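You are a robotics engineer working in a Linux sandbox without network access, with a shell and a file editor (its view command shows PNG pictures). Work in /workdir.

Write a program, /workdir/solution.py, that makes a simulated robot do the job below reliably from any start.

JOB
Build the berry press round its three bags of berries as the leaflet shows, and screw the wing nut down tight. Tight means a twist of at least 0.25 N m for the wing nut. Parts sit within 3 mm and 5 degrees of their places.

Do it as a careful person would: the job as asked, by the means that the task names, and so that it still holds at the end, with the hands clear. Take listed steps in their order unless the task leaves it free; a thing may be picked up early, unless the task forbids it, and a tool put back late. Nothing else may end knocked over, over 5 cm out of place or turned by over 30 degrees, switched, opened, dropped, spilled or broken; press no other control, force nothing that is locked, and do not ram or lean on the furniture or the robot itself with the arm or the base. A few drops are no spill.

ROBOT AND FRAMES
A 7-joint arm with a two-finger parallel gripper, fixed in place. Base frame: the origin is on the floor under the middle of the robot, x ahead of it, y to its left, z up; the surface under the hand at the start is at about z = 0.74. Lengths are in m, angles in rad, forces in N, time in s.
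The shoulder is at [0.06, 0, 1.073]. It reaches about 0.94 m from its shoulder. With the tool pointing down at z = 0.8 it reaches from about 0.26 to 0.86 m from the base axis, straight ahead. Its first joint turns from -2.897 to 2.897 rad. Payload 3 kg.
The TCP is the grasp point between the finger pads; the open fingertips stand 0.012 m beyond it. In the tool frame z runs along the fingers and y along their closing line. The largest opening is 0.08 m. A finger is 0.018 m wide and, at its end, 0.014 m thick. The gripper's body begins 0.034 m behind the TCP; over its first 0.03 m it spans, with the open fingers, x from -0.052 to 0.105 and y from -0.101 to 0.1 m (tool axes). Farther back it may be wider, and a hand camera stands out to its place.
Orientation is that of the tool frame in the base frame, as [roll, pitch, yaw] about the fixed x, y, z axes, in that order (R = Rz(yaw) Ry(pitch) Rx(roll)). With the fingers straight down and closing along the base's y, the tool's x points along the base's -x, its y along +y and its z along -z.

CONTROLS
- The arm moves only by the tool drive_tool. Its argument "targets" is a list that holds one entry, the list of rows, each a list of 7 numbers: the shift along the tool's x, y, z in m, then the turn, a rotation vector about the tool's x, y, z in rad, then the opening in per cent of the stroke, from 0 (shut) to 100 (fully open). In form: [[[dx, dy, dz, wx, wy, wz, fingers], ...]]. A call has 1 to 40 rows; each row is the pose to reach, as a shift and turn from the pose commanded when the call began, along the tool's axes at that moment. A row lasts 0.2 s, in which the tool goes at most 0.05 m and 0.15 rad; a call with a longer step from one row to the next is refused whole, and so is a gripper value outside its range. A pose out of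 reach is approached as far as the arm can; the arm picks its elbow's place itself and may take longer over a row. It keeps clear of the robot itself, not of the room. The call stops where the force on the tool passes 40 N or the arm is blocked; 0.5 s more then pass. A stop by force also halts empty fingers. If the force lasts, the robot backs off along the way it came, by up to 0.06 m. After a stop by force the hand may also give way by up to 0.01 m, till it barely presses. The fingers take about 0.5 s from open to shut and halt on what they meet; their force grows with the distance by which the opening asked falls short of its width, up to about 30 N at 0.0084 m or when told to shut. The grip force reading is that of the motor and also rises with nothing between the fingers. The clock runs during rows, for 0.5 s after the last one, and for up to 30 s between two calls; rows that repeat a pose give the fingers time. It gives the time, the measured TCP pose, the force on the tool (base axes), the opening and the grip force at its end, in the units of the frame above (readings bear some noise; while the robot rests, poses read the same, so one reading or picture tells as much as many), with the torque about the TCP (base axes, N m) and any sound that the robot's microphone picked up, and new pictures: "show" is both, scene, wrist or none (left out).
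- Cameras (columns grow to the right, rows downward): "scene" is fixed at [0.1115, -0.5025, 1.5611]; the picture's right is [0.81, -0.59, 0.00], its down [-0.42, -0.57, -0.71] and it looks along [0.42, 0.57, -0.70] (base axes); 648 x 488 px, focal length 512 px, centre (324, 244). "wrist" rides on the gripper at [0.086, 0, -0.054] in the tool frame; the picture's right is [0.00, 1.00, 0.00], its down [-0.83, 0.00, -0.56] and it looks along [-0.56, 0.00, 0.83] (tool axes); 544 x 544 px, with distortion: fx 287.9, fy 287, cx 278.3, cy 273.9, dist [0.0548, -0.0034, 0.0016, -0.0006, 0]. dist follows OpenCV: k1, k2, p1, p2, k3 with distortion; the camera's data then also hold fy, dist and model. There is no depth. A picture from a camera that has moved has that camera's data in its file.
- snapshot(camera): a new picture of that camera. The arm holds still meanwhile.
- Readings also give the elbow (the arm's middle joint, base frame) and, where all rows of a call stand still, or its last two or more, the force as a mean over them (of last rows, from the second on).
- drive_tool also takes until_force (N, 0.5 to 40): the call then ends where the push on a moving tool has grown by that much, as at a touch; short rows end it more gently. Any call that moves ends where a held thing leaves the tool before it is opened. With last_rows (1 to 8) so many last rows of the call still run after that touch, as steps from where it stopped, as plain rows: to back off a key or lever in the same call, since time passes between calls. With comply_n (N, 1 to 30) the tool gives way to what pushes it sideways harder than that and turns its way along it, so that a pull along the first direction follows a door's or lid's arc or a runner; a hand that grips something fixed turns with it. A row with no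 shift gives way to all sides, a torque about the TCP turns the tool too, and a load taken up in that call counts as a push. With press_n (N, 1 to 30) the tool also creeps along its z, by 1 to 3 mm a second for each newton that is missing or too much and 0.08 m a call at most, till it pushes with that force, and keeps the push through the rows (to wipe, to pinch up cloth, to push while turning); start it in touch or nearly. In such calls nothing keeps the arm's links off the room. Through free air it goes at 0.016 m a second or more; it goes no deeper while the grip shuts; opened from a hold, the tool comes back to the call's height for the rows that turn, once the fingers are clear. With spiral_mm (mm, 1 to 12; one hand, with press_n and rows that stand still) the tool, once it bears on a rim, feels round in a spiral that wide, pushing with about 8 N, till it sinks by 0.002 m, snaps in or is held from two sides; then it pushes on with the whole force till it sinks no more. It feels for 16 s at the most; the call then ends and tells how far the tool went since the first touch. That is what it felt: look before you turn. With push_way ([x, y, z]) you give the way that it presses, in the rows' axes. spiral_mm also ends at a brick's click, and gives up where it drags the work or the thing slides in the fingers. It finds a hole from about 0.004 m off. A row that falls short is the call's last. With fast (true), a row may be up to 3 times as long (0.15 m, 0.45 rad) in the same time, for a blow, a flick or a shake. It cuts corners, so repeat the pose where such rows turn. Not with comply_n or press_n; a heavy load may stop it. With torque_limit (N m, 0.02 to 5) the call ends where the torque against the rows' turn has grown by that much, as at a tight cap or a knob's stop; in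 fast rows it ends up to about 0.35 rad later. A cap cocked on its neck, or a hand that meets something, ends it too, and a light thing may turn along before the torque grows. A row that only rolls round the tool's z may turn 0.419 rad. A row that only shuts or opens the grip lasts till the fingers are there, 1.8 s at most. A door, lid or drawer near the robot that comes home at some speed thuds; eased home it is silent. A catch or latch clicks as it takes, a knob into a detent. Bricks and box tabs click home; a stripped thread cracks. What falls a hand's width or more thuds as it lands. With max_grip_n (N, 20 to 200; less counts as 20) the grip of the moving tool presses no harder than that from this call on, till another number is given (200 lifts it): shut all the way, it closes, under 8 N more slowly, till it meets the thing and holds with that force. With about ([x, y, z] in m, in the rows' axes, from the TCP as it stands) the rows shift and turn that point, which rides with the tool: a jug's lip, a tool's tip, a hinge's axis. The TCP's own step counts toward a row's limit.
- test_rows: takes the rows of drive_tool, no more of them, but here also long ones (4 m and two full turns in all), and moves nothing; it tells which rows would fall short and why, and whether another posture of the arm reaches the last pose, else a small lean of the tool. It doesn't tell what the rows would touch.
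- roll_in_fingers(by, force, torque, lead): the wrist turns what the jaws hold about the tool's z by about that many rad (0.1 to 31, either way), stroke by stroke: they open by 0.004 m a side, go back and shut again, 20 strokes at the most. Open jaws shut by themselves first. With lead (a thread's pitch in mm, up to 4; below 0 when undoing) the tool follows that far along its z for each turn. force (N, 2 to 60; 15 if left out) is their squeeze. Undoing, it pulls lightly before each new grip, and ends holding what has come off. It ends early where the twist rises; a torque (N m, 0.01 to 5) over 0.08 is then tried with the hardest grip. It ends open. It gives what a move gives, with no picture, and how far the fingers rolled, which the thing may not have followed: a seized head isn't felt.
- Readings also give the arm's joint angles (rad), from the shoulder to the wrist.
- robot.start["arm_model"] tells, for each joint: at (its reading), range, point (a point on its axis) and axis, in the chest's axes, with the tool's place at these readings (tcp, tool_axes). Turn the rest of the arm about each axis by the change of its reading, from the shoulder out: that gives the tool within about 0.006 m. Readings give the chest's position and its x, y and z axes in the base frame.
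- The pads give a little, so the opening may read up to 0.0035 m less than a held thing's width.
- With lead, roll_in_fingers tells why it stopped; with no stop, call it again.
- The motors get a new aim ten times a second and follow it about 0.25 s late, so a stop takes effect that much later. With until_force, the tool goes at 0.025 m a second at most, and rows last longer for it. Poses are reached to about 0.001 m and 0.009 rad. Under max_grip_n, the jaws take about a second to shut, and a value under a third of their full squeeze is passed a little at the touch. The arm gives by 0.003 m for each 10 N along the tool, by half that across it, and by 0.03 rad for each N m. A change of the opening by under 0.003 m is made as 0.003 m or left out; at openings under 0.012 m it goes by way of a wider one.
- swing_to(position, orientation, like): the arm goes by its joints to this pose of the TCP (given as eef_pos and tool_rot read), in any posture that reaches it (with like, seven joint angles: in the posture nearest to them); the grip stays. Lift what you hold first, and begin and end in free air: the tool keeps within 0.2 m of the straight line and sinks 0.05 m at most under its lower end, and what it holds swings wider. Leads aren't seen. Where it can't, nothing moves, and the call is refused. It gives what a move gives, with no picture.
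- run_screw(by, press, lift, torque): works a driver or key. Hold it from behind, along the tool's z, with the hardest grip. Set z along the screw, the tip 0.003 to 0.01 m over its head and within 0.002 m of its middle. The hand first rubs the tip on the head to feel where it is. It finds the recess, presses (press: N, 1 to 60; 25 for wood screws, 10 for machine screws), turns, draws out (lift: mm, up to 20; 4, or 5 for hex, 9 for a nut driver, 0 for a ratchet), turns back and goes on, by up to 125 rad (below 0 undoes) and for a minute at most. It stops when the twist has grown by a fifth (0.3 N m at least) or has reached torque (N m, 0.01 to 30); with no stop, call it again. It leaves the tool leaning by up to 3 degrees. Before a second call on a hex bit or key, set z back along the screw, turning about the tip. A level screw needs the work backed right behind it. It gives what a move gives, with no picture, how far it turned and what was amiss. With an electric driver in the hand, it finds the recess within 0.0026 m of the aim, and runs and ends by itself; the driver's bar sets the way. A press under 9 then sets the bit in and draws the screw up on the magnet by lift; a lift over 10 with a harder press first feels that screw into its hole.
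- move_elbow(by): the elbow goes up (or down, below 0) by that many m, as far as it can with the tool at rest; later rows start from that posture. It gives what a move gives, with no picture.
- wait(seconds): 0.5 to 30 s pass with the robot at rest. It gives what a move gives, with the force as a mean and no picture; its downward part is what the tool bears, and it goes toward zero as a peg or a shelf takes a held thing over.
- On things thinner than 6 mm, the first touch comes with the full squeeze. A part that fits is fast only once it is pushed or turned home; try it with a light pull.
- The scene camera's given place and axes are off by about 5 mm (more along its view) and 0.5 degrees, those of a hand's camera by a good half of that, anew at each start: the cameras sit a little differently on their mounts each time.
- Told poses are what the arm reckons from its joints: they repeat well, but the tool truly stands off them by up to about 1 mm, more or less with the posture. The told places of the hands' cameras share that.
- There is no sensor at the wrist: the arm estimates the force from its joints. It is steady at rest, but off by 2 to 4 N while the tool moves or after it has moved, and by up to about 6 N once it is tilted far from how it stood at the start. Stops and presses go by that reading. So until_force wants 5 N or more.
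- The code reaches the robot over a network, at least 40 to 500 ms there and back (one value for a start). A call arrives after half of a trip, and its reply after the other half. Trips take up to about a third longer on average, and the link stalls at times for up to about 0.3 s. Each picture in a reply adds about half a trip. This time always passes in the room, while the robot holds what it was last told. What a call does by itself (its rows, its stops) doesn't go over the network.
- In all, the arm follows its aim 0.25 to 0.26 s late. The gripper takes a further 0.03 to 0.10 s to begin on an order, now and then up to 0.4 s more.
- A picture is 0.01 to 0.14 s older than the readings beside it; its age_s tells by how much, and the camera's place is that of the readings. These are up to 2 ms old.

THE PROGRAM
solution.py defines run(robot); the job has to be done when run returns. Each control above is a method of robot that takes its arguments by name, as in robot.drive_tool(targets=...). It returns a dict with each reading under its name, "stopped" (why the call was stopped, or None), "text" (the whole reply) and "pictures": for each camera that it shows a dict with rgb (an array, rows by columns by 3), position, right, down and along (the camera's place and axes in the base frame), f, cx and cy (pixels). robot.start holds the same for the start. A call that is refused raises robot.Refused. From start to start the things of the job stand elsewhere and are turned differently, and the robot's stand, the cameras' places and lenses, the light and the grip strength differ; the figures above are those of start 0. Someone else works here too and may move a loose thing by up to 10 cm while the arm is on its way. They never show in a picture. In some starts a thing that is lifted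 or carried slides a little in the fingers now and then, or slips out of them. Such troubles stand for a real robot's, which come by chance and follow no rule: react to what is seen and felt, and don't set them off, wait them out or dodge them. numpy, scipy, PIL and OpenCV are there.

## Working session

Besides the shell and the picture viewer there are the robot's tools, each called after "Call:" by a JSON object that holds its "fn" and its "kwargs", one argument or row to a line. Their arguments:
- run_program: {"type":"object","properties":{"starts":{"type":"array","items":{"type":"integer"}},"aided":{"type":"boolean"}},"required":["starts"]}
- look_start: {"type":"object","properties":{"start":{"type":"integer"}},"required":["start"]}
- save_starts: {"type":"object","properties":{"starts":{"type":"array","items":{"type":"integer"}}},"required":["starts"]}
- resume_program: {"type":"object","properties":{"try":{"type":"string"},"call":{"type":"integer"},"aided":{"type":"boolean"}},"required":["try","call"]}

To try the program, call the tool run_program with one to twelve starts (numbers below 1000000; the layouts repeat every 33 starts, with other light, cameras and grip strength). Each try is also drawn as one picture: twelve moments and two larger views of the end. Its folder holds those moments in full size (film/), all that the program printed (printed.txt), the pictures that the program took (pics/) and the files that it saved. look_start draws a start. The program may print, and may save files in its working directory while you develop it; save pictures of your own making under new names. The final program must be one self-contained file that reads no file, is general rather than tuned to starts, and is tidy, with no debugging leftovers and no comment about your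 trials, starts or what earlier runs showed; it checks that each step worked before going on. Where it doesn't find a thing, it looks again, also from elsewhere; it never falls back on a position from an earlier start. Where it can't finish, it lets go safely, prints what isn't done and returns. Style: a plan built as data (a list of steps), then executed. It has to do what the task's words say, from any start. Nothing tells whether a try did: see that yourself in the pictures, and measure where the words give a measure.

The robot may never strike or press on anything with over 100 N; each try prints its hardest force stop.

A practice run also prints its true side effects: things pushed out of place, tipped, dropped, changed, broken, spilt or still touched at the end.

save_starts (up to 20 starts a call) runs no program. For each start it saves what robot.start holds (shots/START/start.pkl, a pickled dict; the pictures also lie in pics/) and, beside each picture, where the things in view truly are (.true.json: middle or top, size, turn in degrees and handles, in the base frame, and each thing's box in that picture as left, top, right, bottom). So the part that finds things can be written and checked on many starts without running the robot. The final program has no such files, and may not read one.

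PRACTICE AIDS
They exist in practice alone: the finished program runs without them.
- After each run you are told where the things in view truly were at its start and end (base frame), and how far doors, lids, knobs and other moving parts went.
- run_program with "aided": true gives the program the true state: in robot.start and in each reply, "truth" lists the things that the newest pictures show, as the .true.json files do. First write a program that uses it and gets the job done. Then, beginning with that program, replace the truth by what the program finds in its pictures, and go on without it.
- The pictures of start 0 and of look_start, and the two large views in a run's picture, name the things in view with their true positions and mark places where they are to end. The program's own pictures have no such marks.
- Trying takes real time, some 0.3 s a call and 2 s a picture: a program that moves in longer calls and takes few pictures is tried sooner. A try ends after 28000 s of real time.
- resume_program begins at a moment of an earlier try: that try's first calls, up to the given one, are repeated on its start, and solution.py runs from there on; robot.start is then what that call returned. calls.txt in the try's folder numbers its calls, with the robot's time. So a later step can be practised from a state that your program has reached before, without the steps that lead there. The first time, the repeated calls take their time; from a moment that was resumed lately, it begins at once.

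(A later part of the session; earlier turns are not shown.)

```bash
cd /workdir; cat dev/p6_job.py | sed -n 1,430p
```

```text
# ---------------------------------------------------------------- the parts and how they are handled

@dataclass(eq=False)
class Part:
    """Heights are those of the part's underside above the table."""
    shape: Shape
    count: int
    width: float            # between the pads
    slack: float            # how much wider the jaws open to take it
    grips: list             # poses of the hand in the part's frame
    turns: tuple = ()       # turns about its axis that are as good in its seat
    entry: float = 0.0      # where it begins to enter its seat
    engaged: float = 0.0    # from here down it may be let go
    room: float = 1.2 * MM  # kept between the hand and the press
    tolerance: float = 2.6 * MM
    play: tuple = (1.2 * MM, 1.2 * MM, 0.0)
    levels: tuple = (4 * MM,)       # at which it is searched for
    wobble: tuple = (2 * MM, 0.4 * MM, 2 * MM, 0.01, 0.05, 0.01)
    askew: float = 0.0              # how much wider it may be where it is taken at a slant
    becomes: "Part" = None          # of a fallen part: what it is once it has been set down
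    righted: np.ndarray = None      # of a part that may be set down: the frame that it then has

    @property
    def kind(self):
        return self if self.becomes is None else self.becomes.kind


@dataclass(eq=False)
class Thing:
    part: Part
    pose: np.ndarray
    misses: int = 0


def alike(one, other):
    return one.part is other.part and apart(one.pose, other.pose) < 7 * MM


ALL_ROUND = np.arange(0, 360, 10) * DEG
BOTH_WAYS = np.array([0, math.pi])
FLOOR, SOCKET_TOP, STAVE_TOP, SPINDLE_TOP = 36 * MM, 51 * MM, 151 * MM, 194 * MM

BAGS = Part(BAG, 3, 46.5 * MM, 22 * MM, [hand_at(69 * MM * UP, yaw, lean * DEG) for lean in (13, 17, 21) for yaw in ALL_ROUND],
            ALL_ROUND, entry=SOCKET_TOP, engaged=FLOOR + 3.5 * MM)
STAVES = Part(STAVE, 10, 9.3 * MM, 18 * MM,
              [hand_at(z * MM * UP, yaw, lean * DEG) for z, lean in ((117, 0), (116, 10), (115, 20), (115, 30), (121, 0)) for yaw in BOTH_WAYS],
              BOTH_WAYS, entry=SOCKET_TOP, engaged=SOCKET_TOP - 2.5 * MM, room=2.7 * MM, play=(2.5 * MM, 0.7 * MM, 0.0), righted=np.eye(4))
HOOPS = Part(HOOP, 1, 15 * MM, 16 * MM,
             [hand_at(74 * MM * heading(at) + 23.5 * MM * UP, at + side * math.pi / 2) for at in ALL_ROUND for side in (1, -1)],
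             ALL_ROUND, entry=STAVE_TOP, engaged=STAVE_TOP - 4 * MM, tolerance=2.1 * MM,
             wobble=(1.5 * MM, 0.7 * MM, 2 * MM, 0.03, 0.04, 0.02))
BOARDS = Part(BOARD, 1, 45.8 * MM, 16 * MM, [hand_at(30 * MM * heading(yaw) + 27.2 * MM * UP, yaw) for yaw in BOTH_WAYS],
              BOTH_WAYS, entry=SPINDLE_TOP, engaged=118 * MM)
BLOCKS = Part(BLOCK, 1, 52 * MM, 18 * MM, [hand_at(24.5 * MM * UP, yaw) for yaw in ALL_ROUND],
              ALL_ROUND, entry=SPINDLE_TOP, engaged=146 * MM)
WASHERS = Part(WASHER, 1, 39.4 * MM, 18 * MM, [hand_at(z * MM * UP, yaw) for z in (10, 13) for yaw in ALL_ROUND],
               ALL_ROUND, entry=SPINDLE_TOP, engaged=186 * MM, levels=(12 * MM, 4 * MM))
NUTS = Part(NUT, 1, 30.8 * MM, 18 * MM, [hand_at(24 * MM * UP, yaw) for yaw in BOTH_WAYS],
            ALL_ROUND, entry=SPINDLE_TOP, engaged=191 * MM)
ON_TRAYS = (BAGS, HOOPS, BOARDS, BLOCKS, WASHERS, NUTS)
PARTS = (STAVES, *ON_TRAYS)


def lying_grips(level, ends, alongs, backs, leans, rolls=(0,), skews=(0,)):
    """Grips across a lying part, towards one end of it and with the camera beyond that end; in mm and degrees."""
    return [upright(yaw=end * DEG) @ frame((along * MM, 0, level * MM), spin([roll * DEG, 0, 0]))
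            @ hand_at(np.zeros(3), math.pi + skew * DEG, -lean * DEG) @ frame((0, 0, -back * MM))
            for end, along, back, lean, roll, skew in grid(ends, alongs, backs, leans, rolls, skews)]


FALLEN = (
    Part(FLAT_STAVE, 0, 34 * MM, 11 * MM, lying_grips(5, (0, 180), range(46, 20, -4), (5, 8.3, 10), (0, 15), (-15, 0, 15)),
         levels=(3 * MM, 19 * MM), wobble=(2 * MM, 0.7 * MM, 2 * MM, 0.1, 0.05, 0.01),
         becomes=STAVES, righted=frame((-57.5 * MM, 0, 5 * MM), [[0, 0, 1], [1, 0, 0], [0, 1, 0]])),
    Part(EDGE_STAVE, 0, 9.3 * MM, 12 * MM, lying_grips(28, (0, 180), range(46, 20, -4), (2, 7), (0, 15)),
         becomes=STAVES, righted=frame((-57.5 * MM, 0, 17 * MM), [[0, 0, 1], [0, -1, 0], [1, 0, 0]])),
)
# A toppled bag is taken anyhow and laid out in the open, where it can be taken by its head and stood up.
LAID_OUT = Part(LYING_BAG, 0, 46.5 * MM, 22 * MM, lying_grips(23, [0], [20], [3], [25]),
                becomes=BAGS, righted=frame((-39 * MM, 0, 23 * MM), [[0, 0, 1], [0, 1, 0], [-1, 0, 0]]))
TOPPLED = Part(LYING_BAG, 0, 46.5 * MM, 30 * MM, lying_grips(23, (0, 180), (0, 7, 14, 21), [4], (0, 15, -15, -30), (0, -15, 15), (0, -30, 30)),
               askew=16 * MM, becomes=LAID_OUT, righted=np.eye(4))

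SLIDES = grid(span(6 * MM, 1.5 * MM), [0], np.arange(-9, 13, 1.5) * MM, [0], span(14 * DEG, DEG), [0])
NUDGES = grid(span(6 * MM, MM), span(6 * MM, MM), [0], [0], [0], span(3 * DEG, DEG))
PERCHES = grid(span(4 * MM, 2 * MM), span(4 * MM, 2 * MM), np.arange(0, 25, 2) * MM, span(0.06, 0.03), span(0.06, 0.03), [0])
TURNS = grid([0], [0], span(3 * MM, 1.5 * MM), [0], [0], span(60 * DEG, 3 * DEG))
RING_SHIFTS = grid(span(5 * MM, 0.5 * MM), span(5 * MM, 0.5 * MM), span(4 * MM, 4 * MM), [0], [0], [0])
BARE_PLACES = [upright(x, y, TABLE, yaw) for x, y, yaw in grid(np.arange(0.3, 0.47, 0.04), np.arange(-0.25, 0.51, 0.05), ALL_ROUND)
               if math.hypot(x, y) > 0.42]
NEAR_SIDE = [upright(-0.128, y, 4 * MM, yaw) for y, yaw in grid(span(0.1, 0.025), ALL_ROUND)]       # of a tray
SEARCH = np.array([(0, 0, 0), (0, 0, 0), (1, 0, 0), (-1, 0, 0), (0, 1, 0), (0, -1, 0), (2, 0, 0), (-2, 0, 0)])

SURVEYS = (  # x, y, distance of the camera, turn of the hand against its bearing
    [(0.64, 0.45, 0.43, 160 * DEG), (0.62, 0.13, 0.43, 160 * DEG), (0.62, -0.19, 0.43, 160 * DEG)],
    [(x, y, 0.33, 90 * DEG) for x, ys in ((0.5, (-0.25, 0.0, 0.25, 0.5)), (0.7, (0.5, 0.25, 0.0, -0.25))) for y in ys],
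)
CALIBRATION_POSES = (  # turn against the bearing, offset from the spindle, height, lean
    (170 * DEG, 0.01, 0.25, 0.0), (85 * DEG, 0.01, 0.25, 0.2), (0.0, 0.03, 0.26, 0.4), (0.0, -0.03, 0.24, -0.15), (-90 * DEG, 0.01, 0.25, 0.0))
TIGHT = 0.55


# ---------------------------------------------------------------- the job

class Job:
    def __init__(self, robot):
        self.arm = Arm(robot)
        self.pan = None
        self.trays = []
        self.loose = []         # things still to be fitted
        self.built = []         # things in the press, with poses in the pan's frame
        self.held = None        # the thing in the hand, with its pose in the hand's frame
        self.taken_from = None
        self.mirages = []       # sightings that a close look did not bear out
        self.slots = []         # the holders from which staves were taken
        self.dropped_at = None  # where a stave was lost
        self.tray_home = None

    # -------- what is where

    def press(self):
        return [] if self.pan is None else [(PAN, self.pan)] + [(t.part.shape, self.pan @ t.pose) for t in self.built]

    def scenery(self, without=None):
        return (self.press() + [(TRAY, pose) for pose in self.trays] + [(SLOT, pose) for pose in self.slots]
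                + [(t.part.shape, t.pose) for t in self.loose if t is not without])

    def in_hand(self):
        return [(self.held.part.shape, self.arm.pose @ self.held.pose)] if self.held else []

    def tray_under(self, pose):
        return next((tray for tray in self.trays if np.all(np.abs((inverse(tray) @ pose)[:2, 3]) < (0.167, 0.14))), None)

    def ground(self, pose):
        return TABLE + (0.0 if self.tray_under(pose) is None else 4 * MM)

    # -------- moving about

    def go(self, *targets, **options):
        """A move that nothing should stop."""
        stopped = self.arm.move(*targets, **options)
        self.check_hold()
        if stopped:
            raise Trouble(f"the arm was stopped: {stopped}")

    def check_hold(self):
        if self.held and self.arm.gap < self.held.part.width - 5 * MM:
            part, self.held = self.held.part, None
            self.loose.append(Thing(part, self.taken_from))
            self.dropped_at = self.taken_from if part.kind is STAVES else self.dropped_at
            raise Trouble(f"the {part.shape.name} slipped out of the fingers")

    def safe_height(self, hand, over_press):
        """The height of the hand at which it and its load clear the things below."""
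        points = hand_points(self.arm.gap)
        if self.held:
            points = np.vstack([points, carry(self.held.pose, self.held.part.shape.hull)])
        return TABLE + (0.222 if over_press else 0.142) - (points @ hand[2, :3]).min()

    def travel(self, target):
        """Up, over and down to the target."""
        if self.arm.contorted():
            self.go(at_height(self.arm.aim, max(self.arm.aim[2, 3], self.safe_height(self.arm.aim, True) + 0.06)))
            self.arm.unwind(hand_at(SHOULDER + 0.5 * heading(bearing(self.arm.aim)) + 0.08 * UP, bearing(self.arm.aim)))
        start = self.arm.aim
        route = [at_height(start, max(start[2, 3], self.safe_height(start, self.pan is None or apart(start, self.pan) < 0.15)))]
        end = at_height(target, max(target[2, 3], self.safe_height(target, self.pan is None or apart(target, self.pan) < 0.15)))
        legs = math.ceil(apart(start, target) / 0.15)
        for k in range(1, legs):
            stop = between(route[0], end, k / legs)
            stop = at_height(stop, max(stop[2, 3], self.safe_height(stop, self.pan is None or apart(stop, self.pan) < 0.25)))
            while stretch(stop) > LONGEST_STRETCH:
                stop = shifted(stop, -0.01 * heading(bearing(stop)))
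            route.append(stop)
        self.go(route[0], *route, end, end, target, target, rest=0)
        self.arm.settle()

    def viewpoint(self, place, distance, turn, lean=0.3):
        """The reachable pose of the hand from which the camera has the place in the middle of its free view."""
        yaw = bearing(frame(place)) + turn
        for lean in np.arange(lean, -0.5, -0.1):
            hand = hand_at(place, yaw, lean)
            camera = hand @ self.arm.mount
            ray = camera[:3, :3] @ [0, -0.28, 0.96]
            hand = shifted(hand, place - distance * ray - camera[:3, 3])
            if reachable(hand):
                return hand
        while stretch(hand) > EASY_STRETCH:
            hand = shifted(hand, -0.01 * heading(bearing(hand)))
        return hand

    def look_from(self, hand):
        self.travel(hand)
        return self.arm.look()

    def handiest(self, hands, opening, things, also=lambda hand: 0.0):
        """The index of the pose with the most room and the least stretch, or None if none will do."""
        points, now = hand_points(opening), tilt_and_yaw(self.arm.aim)[1]
        costs = []
        for hand in hands:
            cost = math.inf
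            if reachable(hand):
                placed = carry(hand, points)
                room = clearance(placed, things)
                if room > 0.5 * MM and placed[:, 2].min() > self.ground(hand) + 0.5 * MM:
                    tilt, yaw = tilt_and_yaw(hand)
                    cost = (max(0.0, 7 * MM - room) / MM + 0.3 * max(0.0, stretch(hand) - EASY_STRETCH) / MM
                            + 4 * np.linalg.norm(tilt) + 0.2 * abs(yaw - now) + also(hand))
            costs.append(cost)
        return int(np.argmin(costs)) if min(costs) < math.inf else None

    # -------- finding things

    def survey(self):
        """Looks over the table until the pan and all loose parts are found."""
        if not self.held:
            self.arm.opening = FULLY_OPEN
        fallen, views = self.find_fallen(), []
        for stops in SURVEYS:
            if abs(stops[-1][1] - self.arm.aim[1, 3]) < abs(stops[0][1] - self.arm.aim[1, 3]):
                stops = stops[::-1]
            views += [self.look_from(self.viewpoint(np.array([x, y, TABLE]), distance, turn)) for x, y, distance, turn in stops]
            if self.pan is None:
                self.pan = self.pan_among(views, ROUGHLY_RESTING)
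            if self.pan is not None and self.take_stock(views, fallen):
                return
        if self.pan is None:
            raise Trouble("the pan is not to be seen")

    def pan_among(self, views, sigma=RESTING):
        """The pan's pose as seen best, wherever it stands in the views."""
        found = []
        for view in views:
            found += sightings(view, PAN, TABLE, view.eye, 0.3, self.in_hand(), 4, sigma)
            if self.built:
                riders = [(t.part.shape, t.pose) for t in self.built]
                guesses = [pose for _, pose in found]
                if any(shape is HOOP for shape, _ in riders):
                    guesses += sweep(view, HOOP, TABLE + 133.5 * MM, view.eye, 0.3, 2)
                found = [self.loaded_pan(view, guess, riders) for guess in guesses]
        score, pose = max(found, key=lambda sighting: sighting[0], default=(0.0, None))
        return at_height(pose, TABLE) if score > 0.5 else None

    def loaded_pan(self, view, guess, riders):
        """Fits the pan at a guessed place, with what is built on it, over all its turns."""
        fits = []
        for yaw in yaw_of(self.pan) + span(45 * DEG, 3 * DEG):
            pose = upright(*guess[:2, 3], TABLE, yaw)
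            things = [(PAN, pose)] + [(shape, pose @ seat) for shape, seat in riders]
            seen = [(view.edges(shape, place, things + self.in_hand()), place) for shape, place in things]
            fits.append((sum(len(edges) * view.scores(edges, place, view.soft) for edges, place in seen), pose, things))
        _, pose, things = max(fits, key=lambda fit: fit[0])
        return track(view, PAN, pose, things[1:] + self.in_hand(), NUDGES, RESTING)[::-1]

    def take_stock(self, views, fallen):
        """Lists the trays and the loose parts anew; tells whether all were found."""
        trays = [sighting for view in views for sighting in sightings(view, TRAY, TABLE, view.eye, 0.25, self.press(), 3)]
        self.trays, self.loose = [], list(fallen)
        for score, pose in sorted(trays, key=lambda sighting: -sighting[0]):
            if score > 0.45 and all(apart(pose, tray) > 0.27 for tray in self.trays):
                self.trays.append(turned_like(pose, upright(), math.pi))
        self.accept(self.in_slots(views) + self.search(views, ON_TRAYS))
        self.accept(self.search(views, (STAVES, TOPPLED)))
        return not any(self.missing(part) for part in PARTS)

    def missing(self, part):
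        return max(0, part.count - sum(thing.part.kind is part for thing in self.built + self.loose + [self.held] if thing))

    def in_slots(self, views):
        """The best sighting of a stave at each of the slots, whichever tray has them."""
        found = []
        for tray, slot in itertools.product(self.trays if self.missing(STAVES) else (), SLOT_PLACES):
            seen = [(score, Thing(STAVES, pose)) for view in views
                    for score, pose in sightings(view, STAVE, TABLE + slot[2], carry(tray, slot), 16 * MM, self.press(), 2)
                    if score > 0.42 and abs(wrapped(yaw_of(pose) - yaw_of(tray), math.pi)) < 6 * DEG]
            found += sorted(seen, key=lambda sighting: -sighting[0])[:1]
        return found

    def search(self, views, parts):
        """Scored sightings of the missing parts; one in an odd place, perhaps a picture on the leaflet, needs a second view."""
        seen = [(score, Thing(part, pose), view)
                for part in parts if self.missing(part.kind) for level in part.levels for view in views
                for score, pose in sightings(view, part.shape, TABLE + level, view.eye, 0.3, self.press(), 3 + 3 * self.missing(part.kind))
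                if score > 0.48]
        found = []
        for score, thing, view in seen:
            if thing.part in ON_TRAYS and self.tray_under(thing.pose) is not None:
                found.append((score, thing))
            elif any(alike(thing, again) for _, again, other in seen if other is not view):
                found.append((score - 0.2, thing))
        return found

    def accept(self, found):
        """Lists the best sightings that leave each other room, as many as are missing."""
        for _, thing in sorted(found, key=lambda sighting: -sighting[0]):
            taken = self.press() + [(t.part.shape, t.pose) for t in self.loose]
            if (self.missing(thing.part.kind) and not any(alike(thing, t) for t in self.mirages + self.loose)
                    and not any(overlap((thing.part.shape, thing.pose), other) for other in taken)):
                self.loose.append(thing)

    def find_fallen(self):
        """Looks from three sides for staves that lie near the place where one was lost."""
        if self.dropped_at is None or sum(thing.part is STAVES for thing in self.built) == STAVES.count:
            return []
        place = at_height(self.dropped_at, TABLE)[:3, 3]
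        views = [self.look_from(self.viewpoint(place, 0.34, turn, 0.0)) for turn in (170 * DEG, 80 * DEG, -10 * DEG)]
        return self.lying_in(views, place)

    def lying_in(self, views, place):
        fixed = self.press() + [(TRAY, pose) for pose in self.trays] + [(SLOT, pose) for pose in self.slots]
        guesses = [(score, Thing(part, pose)) for part in FALLEN for level in part.levels for view in views
                   for score, pose in sightings(view, part.shape, TABLE + level, place, 0.2, fixed, 4)]
        tried, fits = [], []
        for _, thing in sorted(guesses, key=lambda guess: -guess[0]):
            if len(tried) < 14 and not any(alike(thing, other) for other in tried):
                tried.append(thing)
                score, pose = anneal(views, thing.part.shape, thing.pose, fixed)
                if score > 0.61 and lies_there(views, thing.part.shape, pose, fixed):
                    fits.append((score, Thing(thing.part, pose)))
        fallen = []
        for _, thing in sorted(fits, key=lambda fit: -fit[0]):
            if not (any(alike(thing, t) for t in self.mirages + fallen)
                    or any(overlap((thing.part.shape, thing.pose), (t.part.shape, t.pose), 3 * MM) for t in fallen)):
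                fallen.append(thing)
        return fallen

    def calibrate(self):
        """Measures the camera's seat on the hand, and the pan, from five sides of the pan."""
        views, poses = [], []
        for turn, offset, height, lean in CALIBRATION_POSES * 2:
            yaw = bearing(self.pan) + turn
            view = self.look_from(hand_at(self.pan[:3, 3] + offset * heading(yaw) + height * UP, yaw, lean))
            found = sightings(view, PAN, TABLE, self.pan[:3, 3], 0.15, [], 3, ROUGHLY_RESTING)
            if not found or found[0][0] < 0.5:
                self.pan = None
                self.survey()
                continue
            self.pan = at_height(upright(*found[0][1][:3, 3], yaw_of(found[0][1])), TABLE)
            views, poses = views[-4:] + [view], poses[-4:] + [found[0][1]]
            if len(views) == 5:
                mount, pan = calibrate(views, poses, self.arm.mount)
                fits = [refine([view], PAN, pan, [], RESTING) for view in views]
                if all(score > 0.6 and apart(pose, pan) < 0.9 * MM for pose, score in fits):
                    self.arm.mount = mount
                    self.pan = pan @ upright(yaw=SOCKETS[np.argmax(sum(spout_scores(view, pan, []) for view in views))])
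                    return
                for view in views:
                    view.mount = self.arm.mount
        raise Trouble("the views of the pan do not agree")

    def watch_pan(self, view):
        """Updates the pan's pose; tells whether it still stood where it was last seen."""
        others = self.scenery()[1:] + self.in_hand()
        if len(view.edges(PAN, self.pan, others)) < 60:
            return True
        pose, score = track(view, PAN, self.pan, others, NUDGES, (1.5 * MM, 1.5 * MM, 1e-5, 1e-5, 1e-5, 0.015))
        if score > 0.5:
            still, self.pan = apart(pose, self.pan) < 3 * MM, pose
            return still
        self.find_pan()
        return False

    def find_pan(self):
        for turn, distance in ((0.0, 0.42), (90 * DEG, 0.42), (170 * DEG, 0.48)):
            pan = self.pan_among([self.look_from(self.viewpoint(self.pan[:3, 3], distance, turn, 0.0))])
            if pan is not None:
                self.pan = pan
                return
        raise Trouble("the pan is not to be seen")

    def close_look(self, thing, hand):
        """Measures a loose thing from two places over the hand's grip on it; tells whether it is there."""
        part, others = thing.part, self.scenery(thing)
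        aside = min((shifted(hand, side * hand[:3, 1] + 0.1 * UP) for side in (-0.045, 0.045)), key=stretch)
        views = [self.look_from(aside), self.look_from(shifted(hand, 0.07 * UP))]
        if part in FALLEN:
            found = [anneal(views, part.shape, thing.pose, others)]
        else:
            levels = {round(z, 3) for z in (thing.pose[2, 3], self.ground(thing.pose))}
            found = [triangulate(views, part.shape, pose, others)
                     for z in levels for _, pose in sightings(views[1], part.shape, z, thing.pose[:3, 3], 0.025, others, 2)]
        score, pose = max(found, key=lambda sighting: sighting[0], default=(0.0, None))
        if score < 0.45:
            return False
        if tilt_of(pose) < 3 * DEG:
            z = self.ground(pose) if pose[2, 3] < self.ground(pose) + 3 * MM else pose[2, 3]
            pose, _ = refine(views, part.shape, upright(*pose[:2, 3], z, yaw_of(pose)), others, RESTING)
        thing.pose = turned_like(pose, thing.pose, part.shape.period)
        return True

    def look_down_on(self, bag):
        """Measures a lying bag from straight above; tells whether it is there."""
        view = self.look_from(self.viewpoint(bag.pose[:3, 3], 0.27, 160 * DEG))
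        found = sightings(view, LYING_BAG, self.ground(bag.pose), bag.pose[:3, 3], 0.05, self.scenery(bag), 4)
        if not found or found[0][0] < 0.4:
            return False
        bag.pose = turned_like(found[0][1], bag.pose, math.pi)
        if bag.part is LAID_OUT:
            bag.pose = max((bag.pose @ upright(yaw=end) for end in BOTH_WAYS), key=self.ring_score)
        return True

    def ring_score(self, bag):
        """Looks at one end of a laid-out bag for the ring that ties its head."""
        view = self.look_from(shifted(bag @ LAID_OUT.grips[0], 0.05 * UP))
        return view.scores(BAG.top, bag @ LAID_OUT.righted @ step_of(RING_SHIFTS), view.sharp).max()

    # -------- taking a part

    def next_loose(self, part):
        """The nearest of its kind, the awkward ones last; but the farthest bag, so that the tray is drawn near only once."""
        if not any(thing.part.kind is part for thing in self.loose):
            self.survey()
        things = [thing for thing in self.loose if thing.part.kind is part]
        if not things:
            self.mirages = []
            raise Trouble(f"no {part.shape.name} is to be seen")
        return min(things, key=lambda t: (t.part is not part, t.misses, apart(t.pose, frame(SHOULDER)) * (-1 if part is BAGS else 1)))

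    def in_the_way(self, thing, hand):
        """The standing staves that keep the hand from a toppled bag."""
        staves = [t for t in self.loose if t.part is STAVES and thing.part is TOPPLED]
        return [t for t in staves if clearance(carry(hand, WHOLE_HAND), [(STAVE, t.pose)]) < 8 * MM]

    def choose_grip(self, thing, nearer=np.zeros(3)):
        """The best grip on the thing, if it and its surroundings were shifted by nearer; staves make way for a toppled bag."""
        part = thing.part
        things = [(SLOT if shape is STAVE and part is TOPPLED else shape, shifted(pose, nearer)) for shape, pose in self.scenery(thing)]

        def preference(hand):
            return (300 * hand[2, 3] + max(0.0, 10 * MM - clearance(carry(hand, WRIST), things)) / MM
```

```bash
cd /workdir; sed -n 430,850p dev/p6_job.py
```

```text
            return (300 * hand[2, 3] + max(0.0, 10 * MM - clearance(carry(hand, WRIST), things)) / MM
                    + 3 * len(self.in_the_way(thing, shifted(hand, -nearer))))

        best = self.handiest([shifted(thing.pose, nearer) @ grip for grip in part.grips], part.width + part.slack, things, preference)
        return None if best is None else part.grips[best]

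    def fetch(self, part):
        """Takes a part of this kind; what has fallen is set right first, and what is in the way is set aside."""
        blockers = []
        while not self.held or self.held.part is not part:
            if self.held:
                self.set_down()
            thing = blockers[0] if blockers else self.next_loose(part)
            if self.choose_grip(thing) is None and self.draw_near(thing):
                blockers = []
                continue
            try:
                grip = self.home_in(thing)
            except Trouble:     # the table is to be looked over again, without this sighting
                self.mirages.append(thing)
                if part is STAVES and self.dropped_at is None:
                    self.dropped_at = thing.pose
                self.loose = []
                raise
            blockers = self.in_the_way(thing, thing.pose @ grip)
            if not blockers:
                self.grasp(thing, grip)

    def home_in(self, thing):
        """Looks closely until the hand is over the thing; gives the grip to take."""
        part, grip = thing.part, self.choose_grip(thing)
        self.arm.opening = part.width + part.slack
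        for _ in range(4):
            if grip is None:
                break
            expected = thing.pose
            if not (self.look_down_on(thing) if part.shape is LYING_BAG else self.close_look(thing, expected @ grip)):
                raise Trouble(f"the {part.shape.name} is not where it was seen")
            grip = self.choose_grip(thing)
            if grip is not None and apart(thing.pose, expected) < 15 * MM:
                return grip
        raise Trouble(f"the hand cannot get at the {part.shape.name}")

    def grasp(self, thing, grip):
        part, hand = thing.part, thing.pose @ grip
        above = carry(thing.pose, part.shape.hull)[:, 2].max() - carry(hand, hand_points(0.0))[:, 2].min() + 6 * MM
        if angle_between(hand, self.arm.aim) > 30 * DEG:
            self.travel(shifted(hand, 0.07 * UP))
        self.go(at_height(hand, self.arm.aim[2, 3]), shifted(hand, above * UP), step=0.02)
        self.arm.centre(np.zeros(3), hand[:3, 3])
        if apart(self.arm.pose, hand) < 3 * MM:
            self.arm.feel((hand[2, 3] - self.arm.pose[2, 3]) * UP, 10)
        if self.arm.pose[2, 3] - hand[2, 3] < 3 * MM:
            self.arm.jaws(0.0)
        if not -3.5 * MM < self.arm.gap - part.width < 3.5 * MM + part.askew:
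            self.arm.jaws(part.width + part.slack)
            self.go(shifted(self.arm.aim, 0.05 * UP), step=0.02)
            thing.misses += 1
            raise Trouble(f"the fingers missed the {part.shape.name}")
        self.loose.remove(thing)
        self.held = Thing(part, inverse(at_height(hand, self.arm.pose[2, 3])) @ thing.pose)
        self.taken_from, self.mirages = thing.pose, []
        if part is STAVES and self.tray_under(thing.pose) is not None and not any(apart(thing.pose, slot) < 0.04 for slot in self.slots):
            self.slots.append(thing.pose)
        self.go(shifted(self.arm.aim, 0.025 * UP), step=0.01, rest=0)

    def watch_held(self, view):
        """Measures how the part sits in the fingers."""
        part = self.held.part
        pose, score = track(view, part.shape, view.hand @ self.held.pose, self.press(), SLIDES, part.wobble, view.hand)
        if part is STAVES:
            pose, _ = refine([view], FOOTED_STAVE, swung_to_foot(view, pose), [], part.wobble, view.hand, reaches=(2.0, 1.5))
        if score > 0.3:
            self.held.pose = inverse(view.hand) @ pose

    def bare_place(self):
        """A roomy place for the part in the hand: the table before the trays, or the tray's near side for a stave in the way."""
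        part, tray, places = self.held.part, self.tray_under(self.taken_from), []
        for place in [tray @ spot for spot in NEAR_SIDE] if part is STAVES and tray is not None else BARE_PLACES:
            hands = [place @ inverse(self.held.pose @ part.righted)]
            if part is TOPPLED:     # either end may turn out to be the head
                hands += [place @ upright(yaw=end) @ LAID_OUT.grips[0] for end in BOTH_WAYS]
            aslant = abs(abs(twist(hands[-1])) - 98 * DEG)      # the wrist turns over most easily sideways
            if aslant < 36 * DEG and all(reachable(hand) and 0.29 < stretch(hand) < EASY_STRETCH for hand in hands):
                body = carry(hands[0] @ self.held.pose, part.shape.hull)
                room = clearance(np.vstack([body, *(carry(hand, WHOLE_HAND) for hand in hands)]), self.scenery())
                if room > 5 * MM:
                    places.append((min(room, 0.04) + 0.25 * min(apart(place, frame()), 0.54) - 0.02 * aslant, place))
        if not places:
            raise Trouble(f"there is no room to set the {part.shape.name} down")
        return max(places, key=lambda option: option[0])[1]

    def set_down(self):
        """Sets the part in the hand down in the open; for a fallen one the hand turns over as far as it takes to right it."""
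        part = self.held.part
        if part in FALLEN and inverse(self.held.pose)[0, 3] < 0:
            self.held.pose, self.taken_from = (pose @ upright(yaw=math.pi) for pose in (self.held.pose, self.taken_from))
        place = self.bare_place()
        hand = place @ inverse(self.held.pose @ part.righted)
        erect = hand_at(hand[:3, 3] + 0.12 * UP, tilt_and_yaw(hand)[1])
        self.travel(erect)
        self.go(shifted(hand, 0.08 * UP))
        if part.kind is STAVES:
            self.watch_held(self.arm.look())
            hand = place @ inverse(self.held.pose @ part.righted)
        self.go(shifted(hand, 8 * MM * UP), step=0.02)
        self.arm.feel(-0.014 * UP, 7)
        self.check_hold()
        self.release()
        self.loose.append(Thing(part.becomes or part, place))
        self.go(erect)

    # -------- the tray

    def slide_tray(self, tray, distance):
        """Hooks both fingertips on the tray's near rim and slides it along its length; gives its new pose."""
        start, rim = (-0.148, -0.155) if distance < 0 else (-0.19, -0.179)
        hand = tray @ hand_at((start, 0, 0.0185), 0.0, -8 * DEG)
        self.arm.opening = 0.06
        self.travel(shifted(hand, 0.03 * UP))
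        self.arm.feel(-0.03 * UP)
        if self.arm.pose[2, 3] < hand[2, 3] + 4 * MM:
            self.arm.feel((rim - start + distance) * tray[:3, 0], 30)
            self.arm.shift(-math.copysign(6 * MM, distance) * tray[:3, 0])
        self.go(shifted(self.arm.aim, 0.05 * UP), step=0.02)
        moved = self.find_tray(tray @ upright(distance / 2))
        self.slots = [moved @ inverse(tray) @ slot if apart(slot, tray) < 0.2 else slot for slot in self.slots]
        if apart(moved, tray) < abs(distance) / 4:
            self.loose = []
            raise Trouble("the tray did not slide")
        return moved

    def find_tray(self, tray):
        """Measures a tray that is near the given pose."""
        view = self.look_from(self.viewpoint(tray[:3, 3], 0.4, 0.0, 0.0))
        found = sightings(view, TRAY, TABLE, tray[:3, 3], 0.13, self.press(), 3)
        if not found or found[0][0] < 0.4:
            raise Trouble("the tray is not to be seen")
        tray = turned_like(found[0][1], upright(), math.pi)
        self.trays = [pose for pose in self.trays if apart(pose, tray) > 0.25] + [tray]
        return tray

    def draw_near(self, thing):
        """Pulls the tray towards the robot, if that brings the thing on it within reach; tells whether it did."""
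        tray = self.tray_under(thing.pose)
        pulls = () if tray is None else np.arange(0.01, tray[0, 3] - 0.42, 0.01)        # any farther, and it would overhang the table
        distance = next((pull for pull in pulls if self.choose_grip(thing, -pull * tray[:3, 0]) is not None), None)
        if distance is None:
            return False
        tray = self.find_tray(tray)
        self.tray_home = tray if self.tray_home is None else self.tray_home
        self.slide_tray(tray, -distance - 0.015)
        self.survey()
        return True

    def return_tray(self):
        """Pushes a tray that was drawn near back to its place."""
        if self.tray_home is None:
            return
        tray = self.find_tray(min(self.trays + [self.tray_home @ upright(-0.1)], key=lambda pose: apart(pose, self.tray_home)))
        for _ in range(3):
            distance = (inverse(tray) @ self.tray_home)[0, 3]
            if distance < 0.02:
                self.tray_home = None
                return
            tray = self.slide_tray(tray, distance - 0.008)
        raise Trouble("the tray did not slide back")

    # -------- fitting a part

    def lowest(self, seat):
        """How low the held part's underside can go at its seat before the hand would touch the press."""
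        part = self.held.part
        points = carry(self.pan @ seat @ inverse(self.held.pose), hand_points(part.width + 12 * MM))
        for rise in np.arange(-3, 30, 0.5) * MM:
            if clearance(points + rise * UP, self.press()) > part.room:
                return seat[2, 3] + rise
        return math.inf

    def choose_turn(self, seat):
        """The seat, turned in the one of its equal ways that suits the hand best."""
        part = self.held.part
        seats = [seat @ upright(yaw=turn) for turn in part.turns]
        hands = [self.pan @ at_height(pose, max(pose[2, 3], part.engaged)) @ inverse(self.held.pose) for pose in seats]

        def preference(hand):
            cost = 0.0 if reachable(at_height(hand, self.safe_height(hand, True))) else math.inf
            if part is NUTS:        # leaves the wrist room for half a turn
                cost += 5 * abs(twist(hand) - 135 * DEG)
            return cost

        best = self.handiest(hands, part.width + 12 * MM, self.press(), preference)
        if best is None:
            raise Trouble(f"the hand cannot bring the {part.shape.name} to its place")
        return seats[best]

    def hover(self, seat, height):
        return self.pan @ at_height(seat, height) @ inverse(self.held.pose)

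    def insert(self, seat):
        """Lowers the held part into its seat, until it may be let go; gives the seat as turned."""
        part = self.held.part
        for aside in SEARCH:
            seat = self.choose_turn(seat)
            self.travel(self.hover(seat, SPINDLE_TOP + 0.02))
            view = self.arm.look()
            self.watch_held(view)
            if not self.watch_pan(view):
                continue
            self.go(self.hover(seat, SPINDLE_TOP + 0.02), self.hover(seat, part.entry + 8 * MM), step=0.03)
            if part.entry < SPINDLE_TOP and not self.watch_pan(self.arm.look()):
                continue
            self.arm.centre(self.held.pose[:3, 3], carry(self.pan @ seat, aside * part.play))
            self.arm.feel((TABLE + self.lowest(seat) - self.underside()) * UP)
            self.check_hold()
            if self.underside() < TABLE + part.engaged:
                return seat
            self.go(shifted(self.arm.aim, (TABLE + part.entry + 8 * MM - self.underside()) * UP), step=0.01)
        raise Trouble(f"the {part.shape.name} does not go into its place")

    def underside(self):
        return (self.arm.pose @ self.held.pose)[2, 3]

    def release(self):
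        self.arm.jaws(self.held.part.width + self.held.part.askew + 12 * MM)
        self.held = None
        self.go(shifted(self.arm.aim, 0.02 * UP), shifted(self.arm.aim, 0.085 * UP), step=0.02, rest=1)

    def inspect(self, part, seat):
        """Looks whether the part sits in its seat, and mends small faults; if it sits askew, it counts as loose again."""
        sigma = (3 * MM, 3 * MM, 1e-5, 1e-5, 1e-5, 1e-5) if part is BAGS else (1.5 * MM, 1.5 * MM, 3 * MM, 0.02, 0.02, 0.03)
        middle = part.shape.hull[:, 2].max() / 2 * UP
        askew = []
        for turn in (None, 0.0, 120 * DEG, 0.0, 120 * DEG):
            if turn is not None:
                self.travel(self.viewpoint(carry(self.pan @ seat, 2 * middle), 0.22, turn, 0.0))
            view = self.arm.look()
            self.built.append(Thing(part, seat))
            try:
                still = self.watch_pan(view)
            finally:
                self.built.pop()
            goal = self.pan @ seat
            pose, score = track(view, part.shape, goal, self.press(), NUDGES if part is BAGS else PERCHES, sigma)
            if not still or score < 0.35:
                continue
            off = carry(pose, middle) - carry(goal, middle)
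            skew = tilt_of(pose) if part is NUTS else angle_between(turned_like(pose, goal, part.shape.period), goal)
            miss = np.linalg.norm(off) if skew < 4.5 * DEG else math.inf
            if miss < part.tolerance or part is STAVES and miss < 9 * MM and self.tap_home(goal):
                self.built.append(Thing(part, seat))
                return
            if part is HOOPS and miss < 9 * MM and abs(off[2]) < 2 * MM:
                self.centre_hoop(goal, off * [1, 1, 0])
                continue
            askew.append(Thing(part, pose))
            if len(askew) == 2:
                break
        self.loose += askew[-1:]
        raise Trouble(f"the {part.shape.name} does not sit in its place")

    def centre_hoop(self, goal, off):
        """Pushes the hoop back to the middle from outside, with the shut fingertips."""
        angle = math.atan2(off[1], off[0])
        hands = [hand_at(goal[:3, 3] + 89.6 * MM * heading(angle) + 25 * MM * UP, angle + turn) for turn in BOTH_WAYS]
        best = self.handiest(hands, 0.0, self.press())
        if best is not None:
            back = off + 6 * MM * heading(angle)
            self.arm.opening = 0.0
            self.travel(shifted(hands[best], back))
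            self.arm.feel(hands[best][:3, 3] - self.arm.pose[:3, 3], 8)
            self.go(shifted(self.arm.aim, back), shifted(self.arm.aim, back + 0.06 * UP), step=0.02)

    def tap_home(self, stave):
        """Presses on the stave's top with the shut fingertips; tells whether it then stands at its full depth."""
        hand = min((stave @ hand_at(127 * MM * UP, yaw) for yaw in BOTH_WAYS),
                   key=lambda hand: angle_between(hand, self.arm.aim) + 9 * (not reachable(hand)))
        self.arm.opening = 0.0
        self.travel(shifted(hand, 0.02 * UP))
        self.arm.feel(-0.022 * UP, 14)
        height = self.arm.pose[2, 3] - hand[2, 3]
        self.go(shifted(hand, 0.05 * UP), step=0.02)
        return height < 1.5 * MM

    def fit(self, part, seat):
        self.fetch(part)
        seat = self.insert(seat)
        self.release()
        self.inspect(part, seat)

    # -------- the nut

    def start_nut(self, part, seat):
        """Sets the nut on the spindle and gives it its first half turn."""
        self.fetch(part)
        self.insert(seat)
        self.half_turn(0.2)
        seat = self.nut_in_hand()
        self.release()
        self.inspect(part, seat)

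    def nut_in_hand(self):
        pose = inverse(self.pan) @ self.arm.pose @ self.held.pose
        return upright(z=pose[2, 3], yaw=yaw_of(pose))

    def half_turn(self, step):
        """Turns the held nut clockwise as far as the wrist goes; tells whether it met resistance."""
        return self.arm.roll(min(math.pi, twist(self.arm.aim) - TWIST_RANGE[0]), step, press_n=5, torque_limit=TIGHT)

    def watch_nut(self, nut):
        """Looks at the nut from above, the wrist wound back; gives the hand's pose for the next grip."""
        def grip():
            return max((self.pan @ nut.pose @ grip for grip in nut.part.grips), key=lambda hand: twist(hand) * reachable(hand))

        for _ in range(4):
            above = shifted(grip(), 0.03 * UP)
            if apart(above, self.arm.aim) < 0.01:
                self.arm.roll(twist(self.arm.aim) - twist(above), 0.4)
            else:
                self.travel(above)
            view = self.arm.look()
            if self.watch_pan(view):
                pose, score = track(view, NUT, self.pan @ nut.pose, self.press()[:-1], TURNS, (MM, MM, 3 * MM, 0.01, 0.01, 1.0))
                if score > 0.35:
                    pose = inverse(self.pan) @ pose
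                    nut.pose = upright(z=pose[2, 3], yaw=yaw_of(pose))
                    return grip()
        raise Trouble("the nut is not to be seen on the spindle")

    def screw_down(self, seat_height):
        """Runs the nut down by half turns, with a look before each new grip, and tightens it."""
        arm, nut, tight = self.arm, self.built[-1], False
        for _ in range(24):
            hand = self.watch_nut(nut)
            down = nut.pose[2, 3] < seat_height + 2.2 * MM
            if tight and down:
                return
            arm.settle()
            self.go(shifted(hand, 0.03 * UP))
            arm.feel(-0.03 * UP, 12)
            if arm.pose[2, 3] < hand[2, 3] + 3 * MM:
                arm.jaws(0.0)
            if abs(arm.gap - nut.part.width) < 3.5 * MM:
                self.held = Thing(nut.part, inverse(hand) @ self.pan @ nut.pose)
                stopped = self.half_turn(0.15 if down else 0.3)
                tight = stopped and down and self.holds_twist()
                if stopped and not down:
                    arm.roll(max(-math.pi, twist(arm.aim) - TWIST_RANGE[1]), 0.2, torque_limit=2 * TIGHT)
                nut.pose, self.held = self.nut_in_hand(), None
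            arm.jaws(nut.part.width + 14 * MM)
            self.go(at_height(arm.aim, hand[2, 3] + 0.03), step=0.02)
        raise Trouble("the nut does not get tight")

    def holds_twist(self):
        """Winds on in small steps until the fingers bear on the wings with well over the twist asked."""
        for _ in range(45):
            if twist(self.arm.aim) < TWIST_RANGE[0] or self.arm.roll(0.022):
                break
            if self.arm.reading["wrist_torque"][2] > TIGHT + 0.1:
                return True
        return False

    # -------- ending

    def let_go(self):
        """Sets down what is still in the hand and leaves the hand clear above the table."""
        if self.held:
            hand = self.taken_from @ inverse(self.held.pose)
            self.travel(shifted(hand, 0.03 * UP))
            self.arm.feel(-0.032 * UP)
            self.release()
        self.go(at_height(self.arm.aim, max(self.arm.aim[2, 3], TABLE + 0.3)))


def on_ring(radius, angle, z):
    return upright(*(radius * heading(angle))[:2], z, angle + math.pi / 2)


# Seats are in the pan's frame, whose x points to the spout.
PLAN = [
    ("find the pan and the parts", Job.survey, ()),
    ("measure the pan and the camera", Job.calibrate, ()),
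    *((f"stand bag {k + 1} between the ribs", Job.fit, (BAGS, on_ring(34 * MM, angle, FLOOR))) for k, angle in enumerate(RIBS + 60 * DEG)),
    *((f"stand stave {k + 1} in its socket", Job.fit, (STAVES, on_ring(69.7 * MM, angle, FLOOR))) for k, angle in enumerate(SOCKETS)),
    ("leave the staves' tray where it stood", Job.return_tray, ()),
    ("put the hoop over the staves", Job.fit, (HOOPS, upright(z=133.5 * MM))),
    ("lay the board on the bags", Job.fit, (BOARDS, upright(z=114 * MM, yaw=math.pi / 2))),
    ("put the block on the board", Job.fit, (BLOCKS, upright(z=142 * MM))),
    ("put the washer on the block", Job.fit, (WASHERS, upright(z=172 * MM))),
    ("start the wing nut on the spindle", Job.start_nut, (NUTS, upright(z=178 * MM))),
    ("screw the wing nut down tight", Job.screw_down, (178 * MM,)),
    ("leave the other tray where it stood", Job.return_tray, ()),
]
ATTEMPTS = 10


def carry_out(job, name, action, arguments):
    for _ in range(ATTEMPTS):
        try:
            action(job, *arguments)
            return True
        except (Trouble, ValueError, cv2.error) as trouble:
            print(f"{name}: {trouble}")
    return False


def run(robot):
    job = Job(robot)
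    left = list(PLAN)
    while left and carry_out(job, *left[0]):
        left.pop(0)
    carry_out(job, "let go", Job.let_go, ())
    print("Not done: " + "; ".join(name for name, *_ in left) if left else "The press is built and the wing nut is tight.")
```

```bash
cd /workdir; cat tmp/lg.sh; W=200 tmp/lg.sh 040_start130 340 420
```

```text
#!/bin/sh
# lg.sh run from to [all]
d=$(ls -d /workdir/runs/$1*|head -1)
if [ "$4" = all ]; then awk -v a=$2 -v b=$3 '$1>=a&&$1<=b' $d/all.txt | sed 's/drive_tool//; s/, /,/g; s/ {} / /; s/\.0,/,/g; s/ J\[[^]]*\]//' | cut -c1-200
else awk -v a=$2 -v b=$3 '{n=substr($1,2)+0} n>=a&&n<=b' $d/log.txt | sed 's/stopped in row/row/; s/; the commanded.*//; s/  */ /g' | cut -c1-${W:-190}; fi
[342 706s] close False block (634.8 -232.2 744.0 y0.0 t0.0) hand (634.8 -232.7 838.8 y89.9 t0.2)
[342 706s] !! put the block on the board: the block is not where it was seen
[348 722s] stock True pan (609.1 151.4 740.0 y179.3 t0.0) trays ['(591.9 458.1 740.0 y-4.3 t0.0)', '(555.9 -144.7 740.0 y3.1 t0.0)'] ['washer(550 -240 752)', 'block(661 -174 744)', 'nut(464 -225 744)'
[352 741s] tri block 0.79 (660.6 -173.4 743.5 y0.0 t0.1)
[352 741s] tri block 0.45 (657.9 -172.8 714.4 y0.0 t4.8)
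[352 741s] close True block (660.8 -173.6 744.0 y-0.0 t0.0) hand (661.4 -173.0 838.1 y-19.8 t0.0)
[359 756s] track block held 0.73 n 85 [ 0.2 0.1 -0. ] [-0. 0. 0.]
[359 756s] held (0.2 0.1 24.4 y-20.0 t0.0)
[359 756s] track pan 0.79 n 156 [-0.3 -0.4 0. ] [-0. -0. -0.1]
[361 759s] stop {'until_force': 9.0} [0.6089, 0.151, 0.9061] F [1.4, 0.7, 0.7] T [-0.11, 0.14, -0.04] gap 0.0508 row 26: touch
[361 765s] in (0.3 -0.2 -0.2 y-0.1 t0.2) F [1.4, 0.7, 0.7]
[364 769s] track pan 0.76 n 180 [ 0.3 -0.2 0. ] [-0. -0. 0.2]
[364 769s] track block 0.74 n 113 [ 0.4 -0.4 0.7] [-0.1 0. -0. ]
[364 769s] STEP put the washer on the block
[368 777s] tri washer 0.88 (549.7 -240.0 751.6 y0.0 t1.4)
[368 777s] tri washer 0.33 (548.9 -240.7 730.4 y0.0 t1.7)
[368 777s] tri washer 0.88 (549.7 -240.0 751.6 y0.0 t1.4)
[368 777s] tri washer 0.31 (545.0 -239.5 725.6 y0.0 t3.0)
[368 777s] close True washer (549.6 -239.8 751.6 y-0.0 t0.0) hand (549.9 -240.2 832.1 y-50.0 t0.0)
[374 787s] stop {} [0.5495, -0.2393, 0.7872] F [2.3, 1.0, -0.8] T [-0.24, 0.22, -0.13] gap 0.0 row 3: the held thing left the tool
[374 789s] !! put the washer on the block: the washer slipped out of the fingers
[378 795s] tri washer 0.80 (535.6 -243.8 749.7 y-0.1 t4.9)
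[378 795s] tri washer 0.35 (546.3 -240.6 744.0 y-0.2 t7.5)
[378 795s] tri washer 0.89 (535.9 -243.4 749.5 y-0.7 t18.9)
[378 795s] tri washer 0.32 (545.4 -238.4 740.7 y-0.2 t7.2)
[378 795s] close True washer (535.9 -243.4 749.5 y-1.4 t18.9) hand (549.6 -239.9 831.1 y-50.0 t0.0)
[378 795s] !! put the washer on the block: the hand cannot get at the washer
[384 807s] stock False pan (609.1 150.8 740.0 y179.4 t0.0) trays ['(591.7 457.7 740.0 y-4.2 t0.0)', '(552.6 -144.7 740.0 y3.1 t0.0)'] ['nut(464 -225 744)']
[400 848s] stock False pan (609.1 150.8 740.0 y179.4 t0.0) trays ['(594.6 454.2 740.0 y-4.0 t0.0)', '(555.9 -144.9 740.0 y3.1 t0.0)'] ['nut(464 -225 744)']
[400 848s] !! put the washer on the block: no washer is to be seen
[406 891s] stock True pan (609.1 150.8 740.0 y179.4 t0.0) trays ['(592.6 458.1 740.0 y-4.5 t0.0)', '(553.1 -144.8 740.0 y3.1 t0.0)'] ['washer(533 -245 744)', 'nut(464 -225 744)']
[408 902s] stop {'position': [0.44498070775715826, 0.3190452235260662, 1.153], 'orientation': [-3.141592653589793, 2.220446049250313e-16, -2.4495770075793644], 'like': [0.692015646010429, 0.2, 0.0, 1.
[412 914s] tri washer 0.89 (536.0 -243.3 749.5 y-0.8 t19.4)
[412 914s] tri washer 0.30 (545.7 -239.5 738.7 y-0.4 t5.4)
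[412 914s] close True washer (536.0 -243.3 749.5 y-1.6 t19.4) hand (533.3 -245.1 827.4 y-60.1 t0.1)
[412 914s] !! put the washer on the block: the hand cannot get at the washer
[418 926s] stock False pan (609.1 150.8 740.0 y179.4 t0.0) trays ['(592.1 457.4 740.0 y-4.3 t0.0)', '(553.2 -144.9 740.0 y3.1 t0.0)'] ['nut(464 -225 744)']
```

```bash
cd /workdir; export OMP_NUM_THREADS=1; cat tmp/ov.py; python tmp/ov.py 040_start130 tmp/o.png 366r 368r 376r 378r; W=220 tmp/lg.sh 040_start130 420 560 | grep -v tri
```

```text
# ov.py run out n1 n2 ... : overlays of the job's belief on pictures
import sys,glob,pickle,json
sys.path.insert(0,'/workdir')
exec(open('/workdir/final.py').read())
SH={p.shape.name:p.shape for p in PARTS}; SH.update({'fallen stave0':FLAT_STAVE,'fallen stave1':EDGE_STAVE,'lying bag2':LYING_BAG,'lying bag3':LYING_BAG})
def load(run,n):
    d=glob.glob('/workdir/runs/%s*'%run)[0]
    V=pickle.load(open(d+'/views.pkl','rb')); pics=sorted(glob.glob(d+'/pics/*_wrist.png'),key=lambda f:int(f.split('/')[-1].split('_')[0]))
    off=len(pics)-len(V); i=[v['n'] for v in V].index(n); st=V[i]; f=pics[i+off]
    pic=json.load(open(f[:-3]+'json')); pic['rgb']=cv2.imread(f)[...,::-1].copy()
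    return View(pic,st['hand'],st['mount'],st['gap']),st
def things(st):
    T=[]
    if st['pan'] is not None: T=[(PAN,st['pan'])]+[(SH[n],st['pan']@p) for n,p in st['built']]
    return T+[(TRAY,t) for t in st['trays']]+[(SH[n],p) for n,p in st['loose']]+[(SH[n],st['hand']@p) for n,p in st['held']]
def draw(v,T,k=2,col=(0,255,0),im=None,others=None):
    if im is None: im=cv2.resize(v.rgb[...,::-1],None,fx=k,fy=k,interpolation=cv2.INTER_CUBIC)
    for i,(s,p) in enumerate(T):
        e=v.edges(s,p,T[:i]+T[i+1:] if others is None else others)
        for u in v.project(carry(p,e[:,:3])): cv2.circle(im,tuple(np.round((u+.5)*k-.5).astype(int)),1,col,-1)
    return im
def sheet(ims,out,cols=2,scale=1.0):
    while len(ims)%cols: ims.append(ims[0]*0)
    im=np.vstack([np.hstack(ims[i:i+cols]) for i in range(0,len(ims),cols)])
    cv2.imwrite(out,cv2.resize(im,None,fx=scale,fy=scale,interpolation=cv2.INTER_AREA))
if __name__=='__main__':
    ims=[]
    for n in sys.argv[3:]:
        raw=n.endswith('r'); v,st=load(sys.argv[1],int(n.rstrip('r'))); im=draw(v,[] if raw else things(st)); cv2.putText(im,n,(10,40),0,1.3,(255,0,0),3); ims.append(im)
    sheet(ims,sys.argv[2],2 if len(ims)<5 else 3,0.7 if len(ims)<5 else 0.5)
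[434 968s] stock False pan (609.1 150.8 740.0 y179.4 t0.0) trays ['(555.4 -144.9 740.0 y3.0 t0.0)', '(594.6 454.1 740.0 y-3.9 t0.0)'] ['nut(464 -225 744)']
[434 968s] !! put the washer on the block: no washer is to be seen
[440 1010s] stock True pan (609.1 150.8 740.0 y179.4 t0.0) trays ['(592.5 458.5 740.0 y-4.5 t0.0)', '(552.7 -144.5 740.0 y3.1 t0.0)'] ['washer(533 -245 744)', 'nut(464 -225 744)']
[444 1029s] close True washer (535.5 -243.1 749.1 y-1.6 t18.9) hand (532.9 -244.9 827.2 y-59.9 t0.0)
[444 1029s] !! put the washer on the block: the hand cannot get at the washer
[450 1041s] stock False pan (609.1 150.8 740.0 y179.4 t0.0) trays ['(592.6 458.1 740.0 y-4.4 t0.0)', '(552.8 -145.0 740.0 y3.1 t0.0)'] ['nut(464 -225 744)']
[466 1082s] stock True pan (609.1 150.8 740.0 y179.4 t0.0) trays ['(555.4 -144.7 740.0 y3.1 t0.0)', '(592.6 458.1 740.0 y-4.4 t0.0)'] ['nut(464 -225 744)', 'washer(360 15 744)']
[466 1082s] !! put the washer on the block: the hand cannot get at the washer
[472 1125s] stock False pan (609.1 150.8 740.0 y179.4 t0.0) trays ['(553.0 -144.6 740.0 y3.2 t0.0)', '(594.2 457.5 740.0 y-4.0 t0.0)'] ['nut(464 -225 744)']
[488 1166s] stock False pan (609.1 150.8 740.0 y179.4 t0.0) trays ['(555.3 -144.4 740.0 y3.1 t0.0)', '(593.0 459.2 740.0 y-4.1 t0.0)'] ['nut(464 -225 744)']
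[488 1166s] !! put the washer on the block: no washer is to be seen
[494 1208s] stock True pan (609.1 150.8 740.0 y179.4 t0.0) trays ['(591.9 458.1 740.0 y-4.2 t0.0)', '(556.4 -144.7 740.0 y3.2 t0.0)'] ['washer(534 -245 744)', 'nut(465 -225 744)']
[498 1226s] close True washer (535.7 -243.4 749.4 y-1.5 t18.7) hand (534.1 -245.1 827.2 y-59.8 t0.0)
[498 1226s] !! put the washer on the block: the hand cannot get at the washer
[504 1237s] stock False pan (609.1 150.8 740.0 y179.4 t0.0) trays ['(553.2 -144.9 740.0 y3.1 t0.0)', '(592.6 457.6 740.0 y-4.5 t0.0)'] ['nut(464 -225 744)']
[520 1278s] stock True pan (609.1 150.8 740.0 y179.4 t0.0) trays ['(555.2 -144.1 740.0 y3.1 t0.0)', '(593.2 459.1 740.0 y-4.0 t0.0)'] ['nut(464 -225 744)', 'washer(841 14 752)']
[523 1310s] stop {} [0.8166, 0.0222, 0.8944] F [0.8, 2.2, -0.1] T [-0.23, 0.04, -0.08] gap 0.058 row 5: the force on the tool passed its limit at 40 N (the readings are from after the stop)
[523 1312s] !! put the washer on the block: the arm was stopped: row 5: the force on the tool passed its limit at 40 N (the readings are from after the stop)
[523 1312s] STEP let go
[524 1314s] !! Not done: put the washer on the block; start the wing nut on the spindle; screw the wing nut down tight; leave the other tray where it stood
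```

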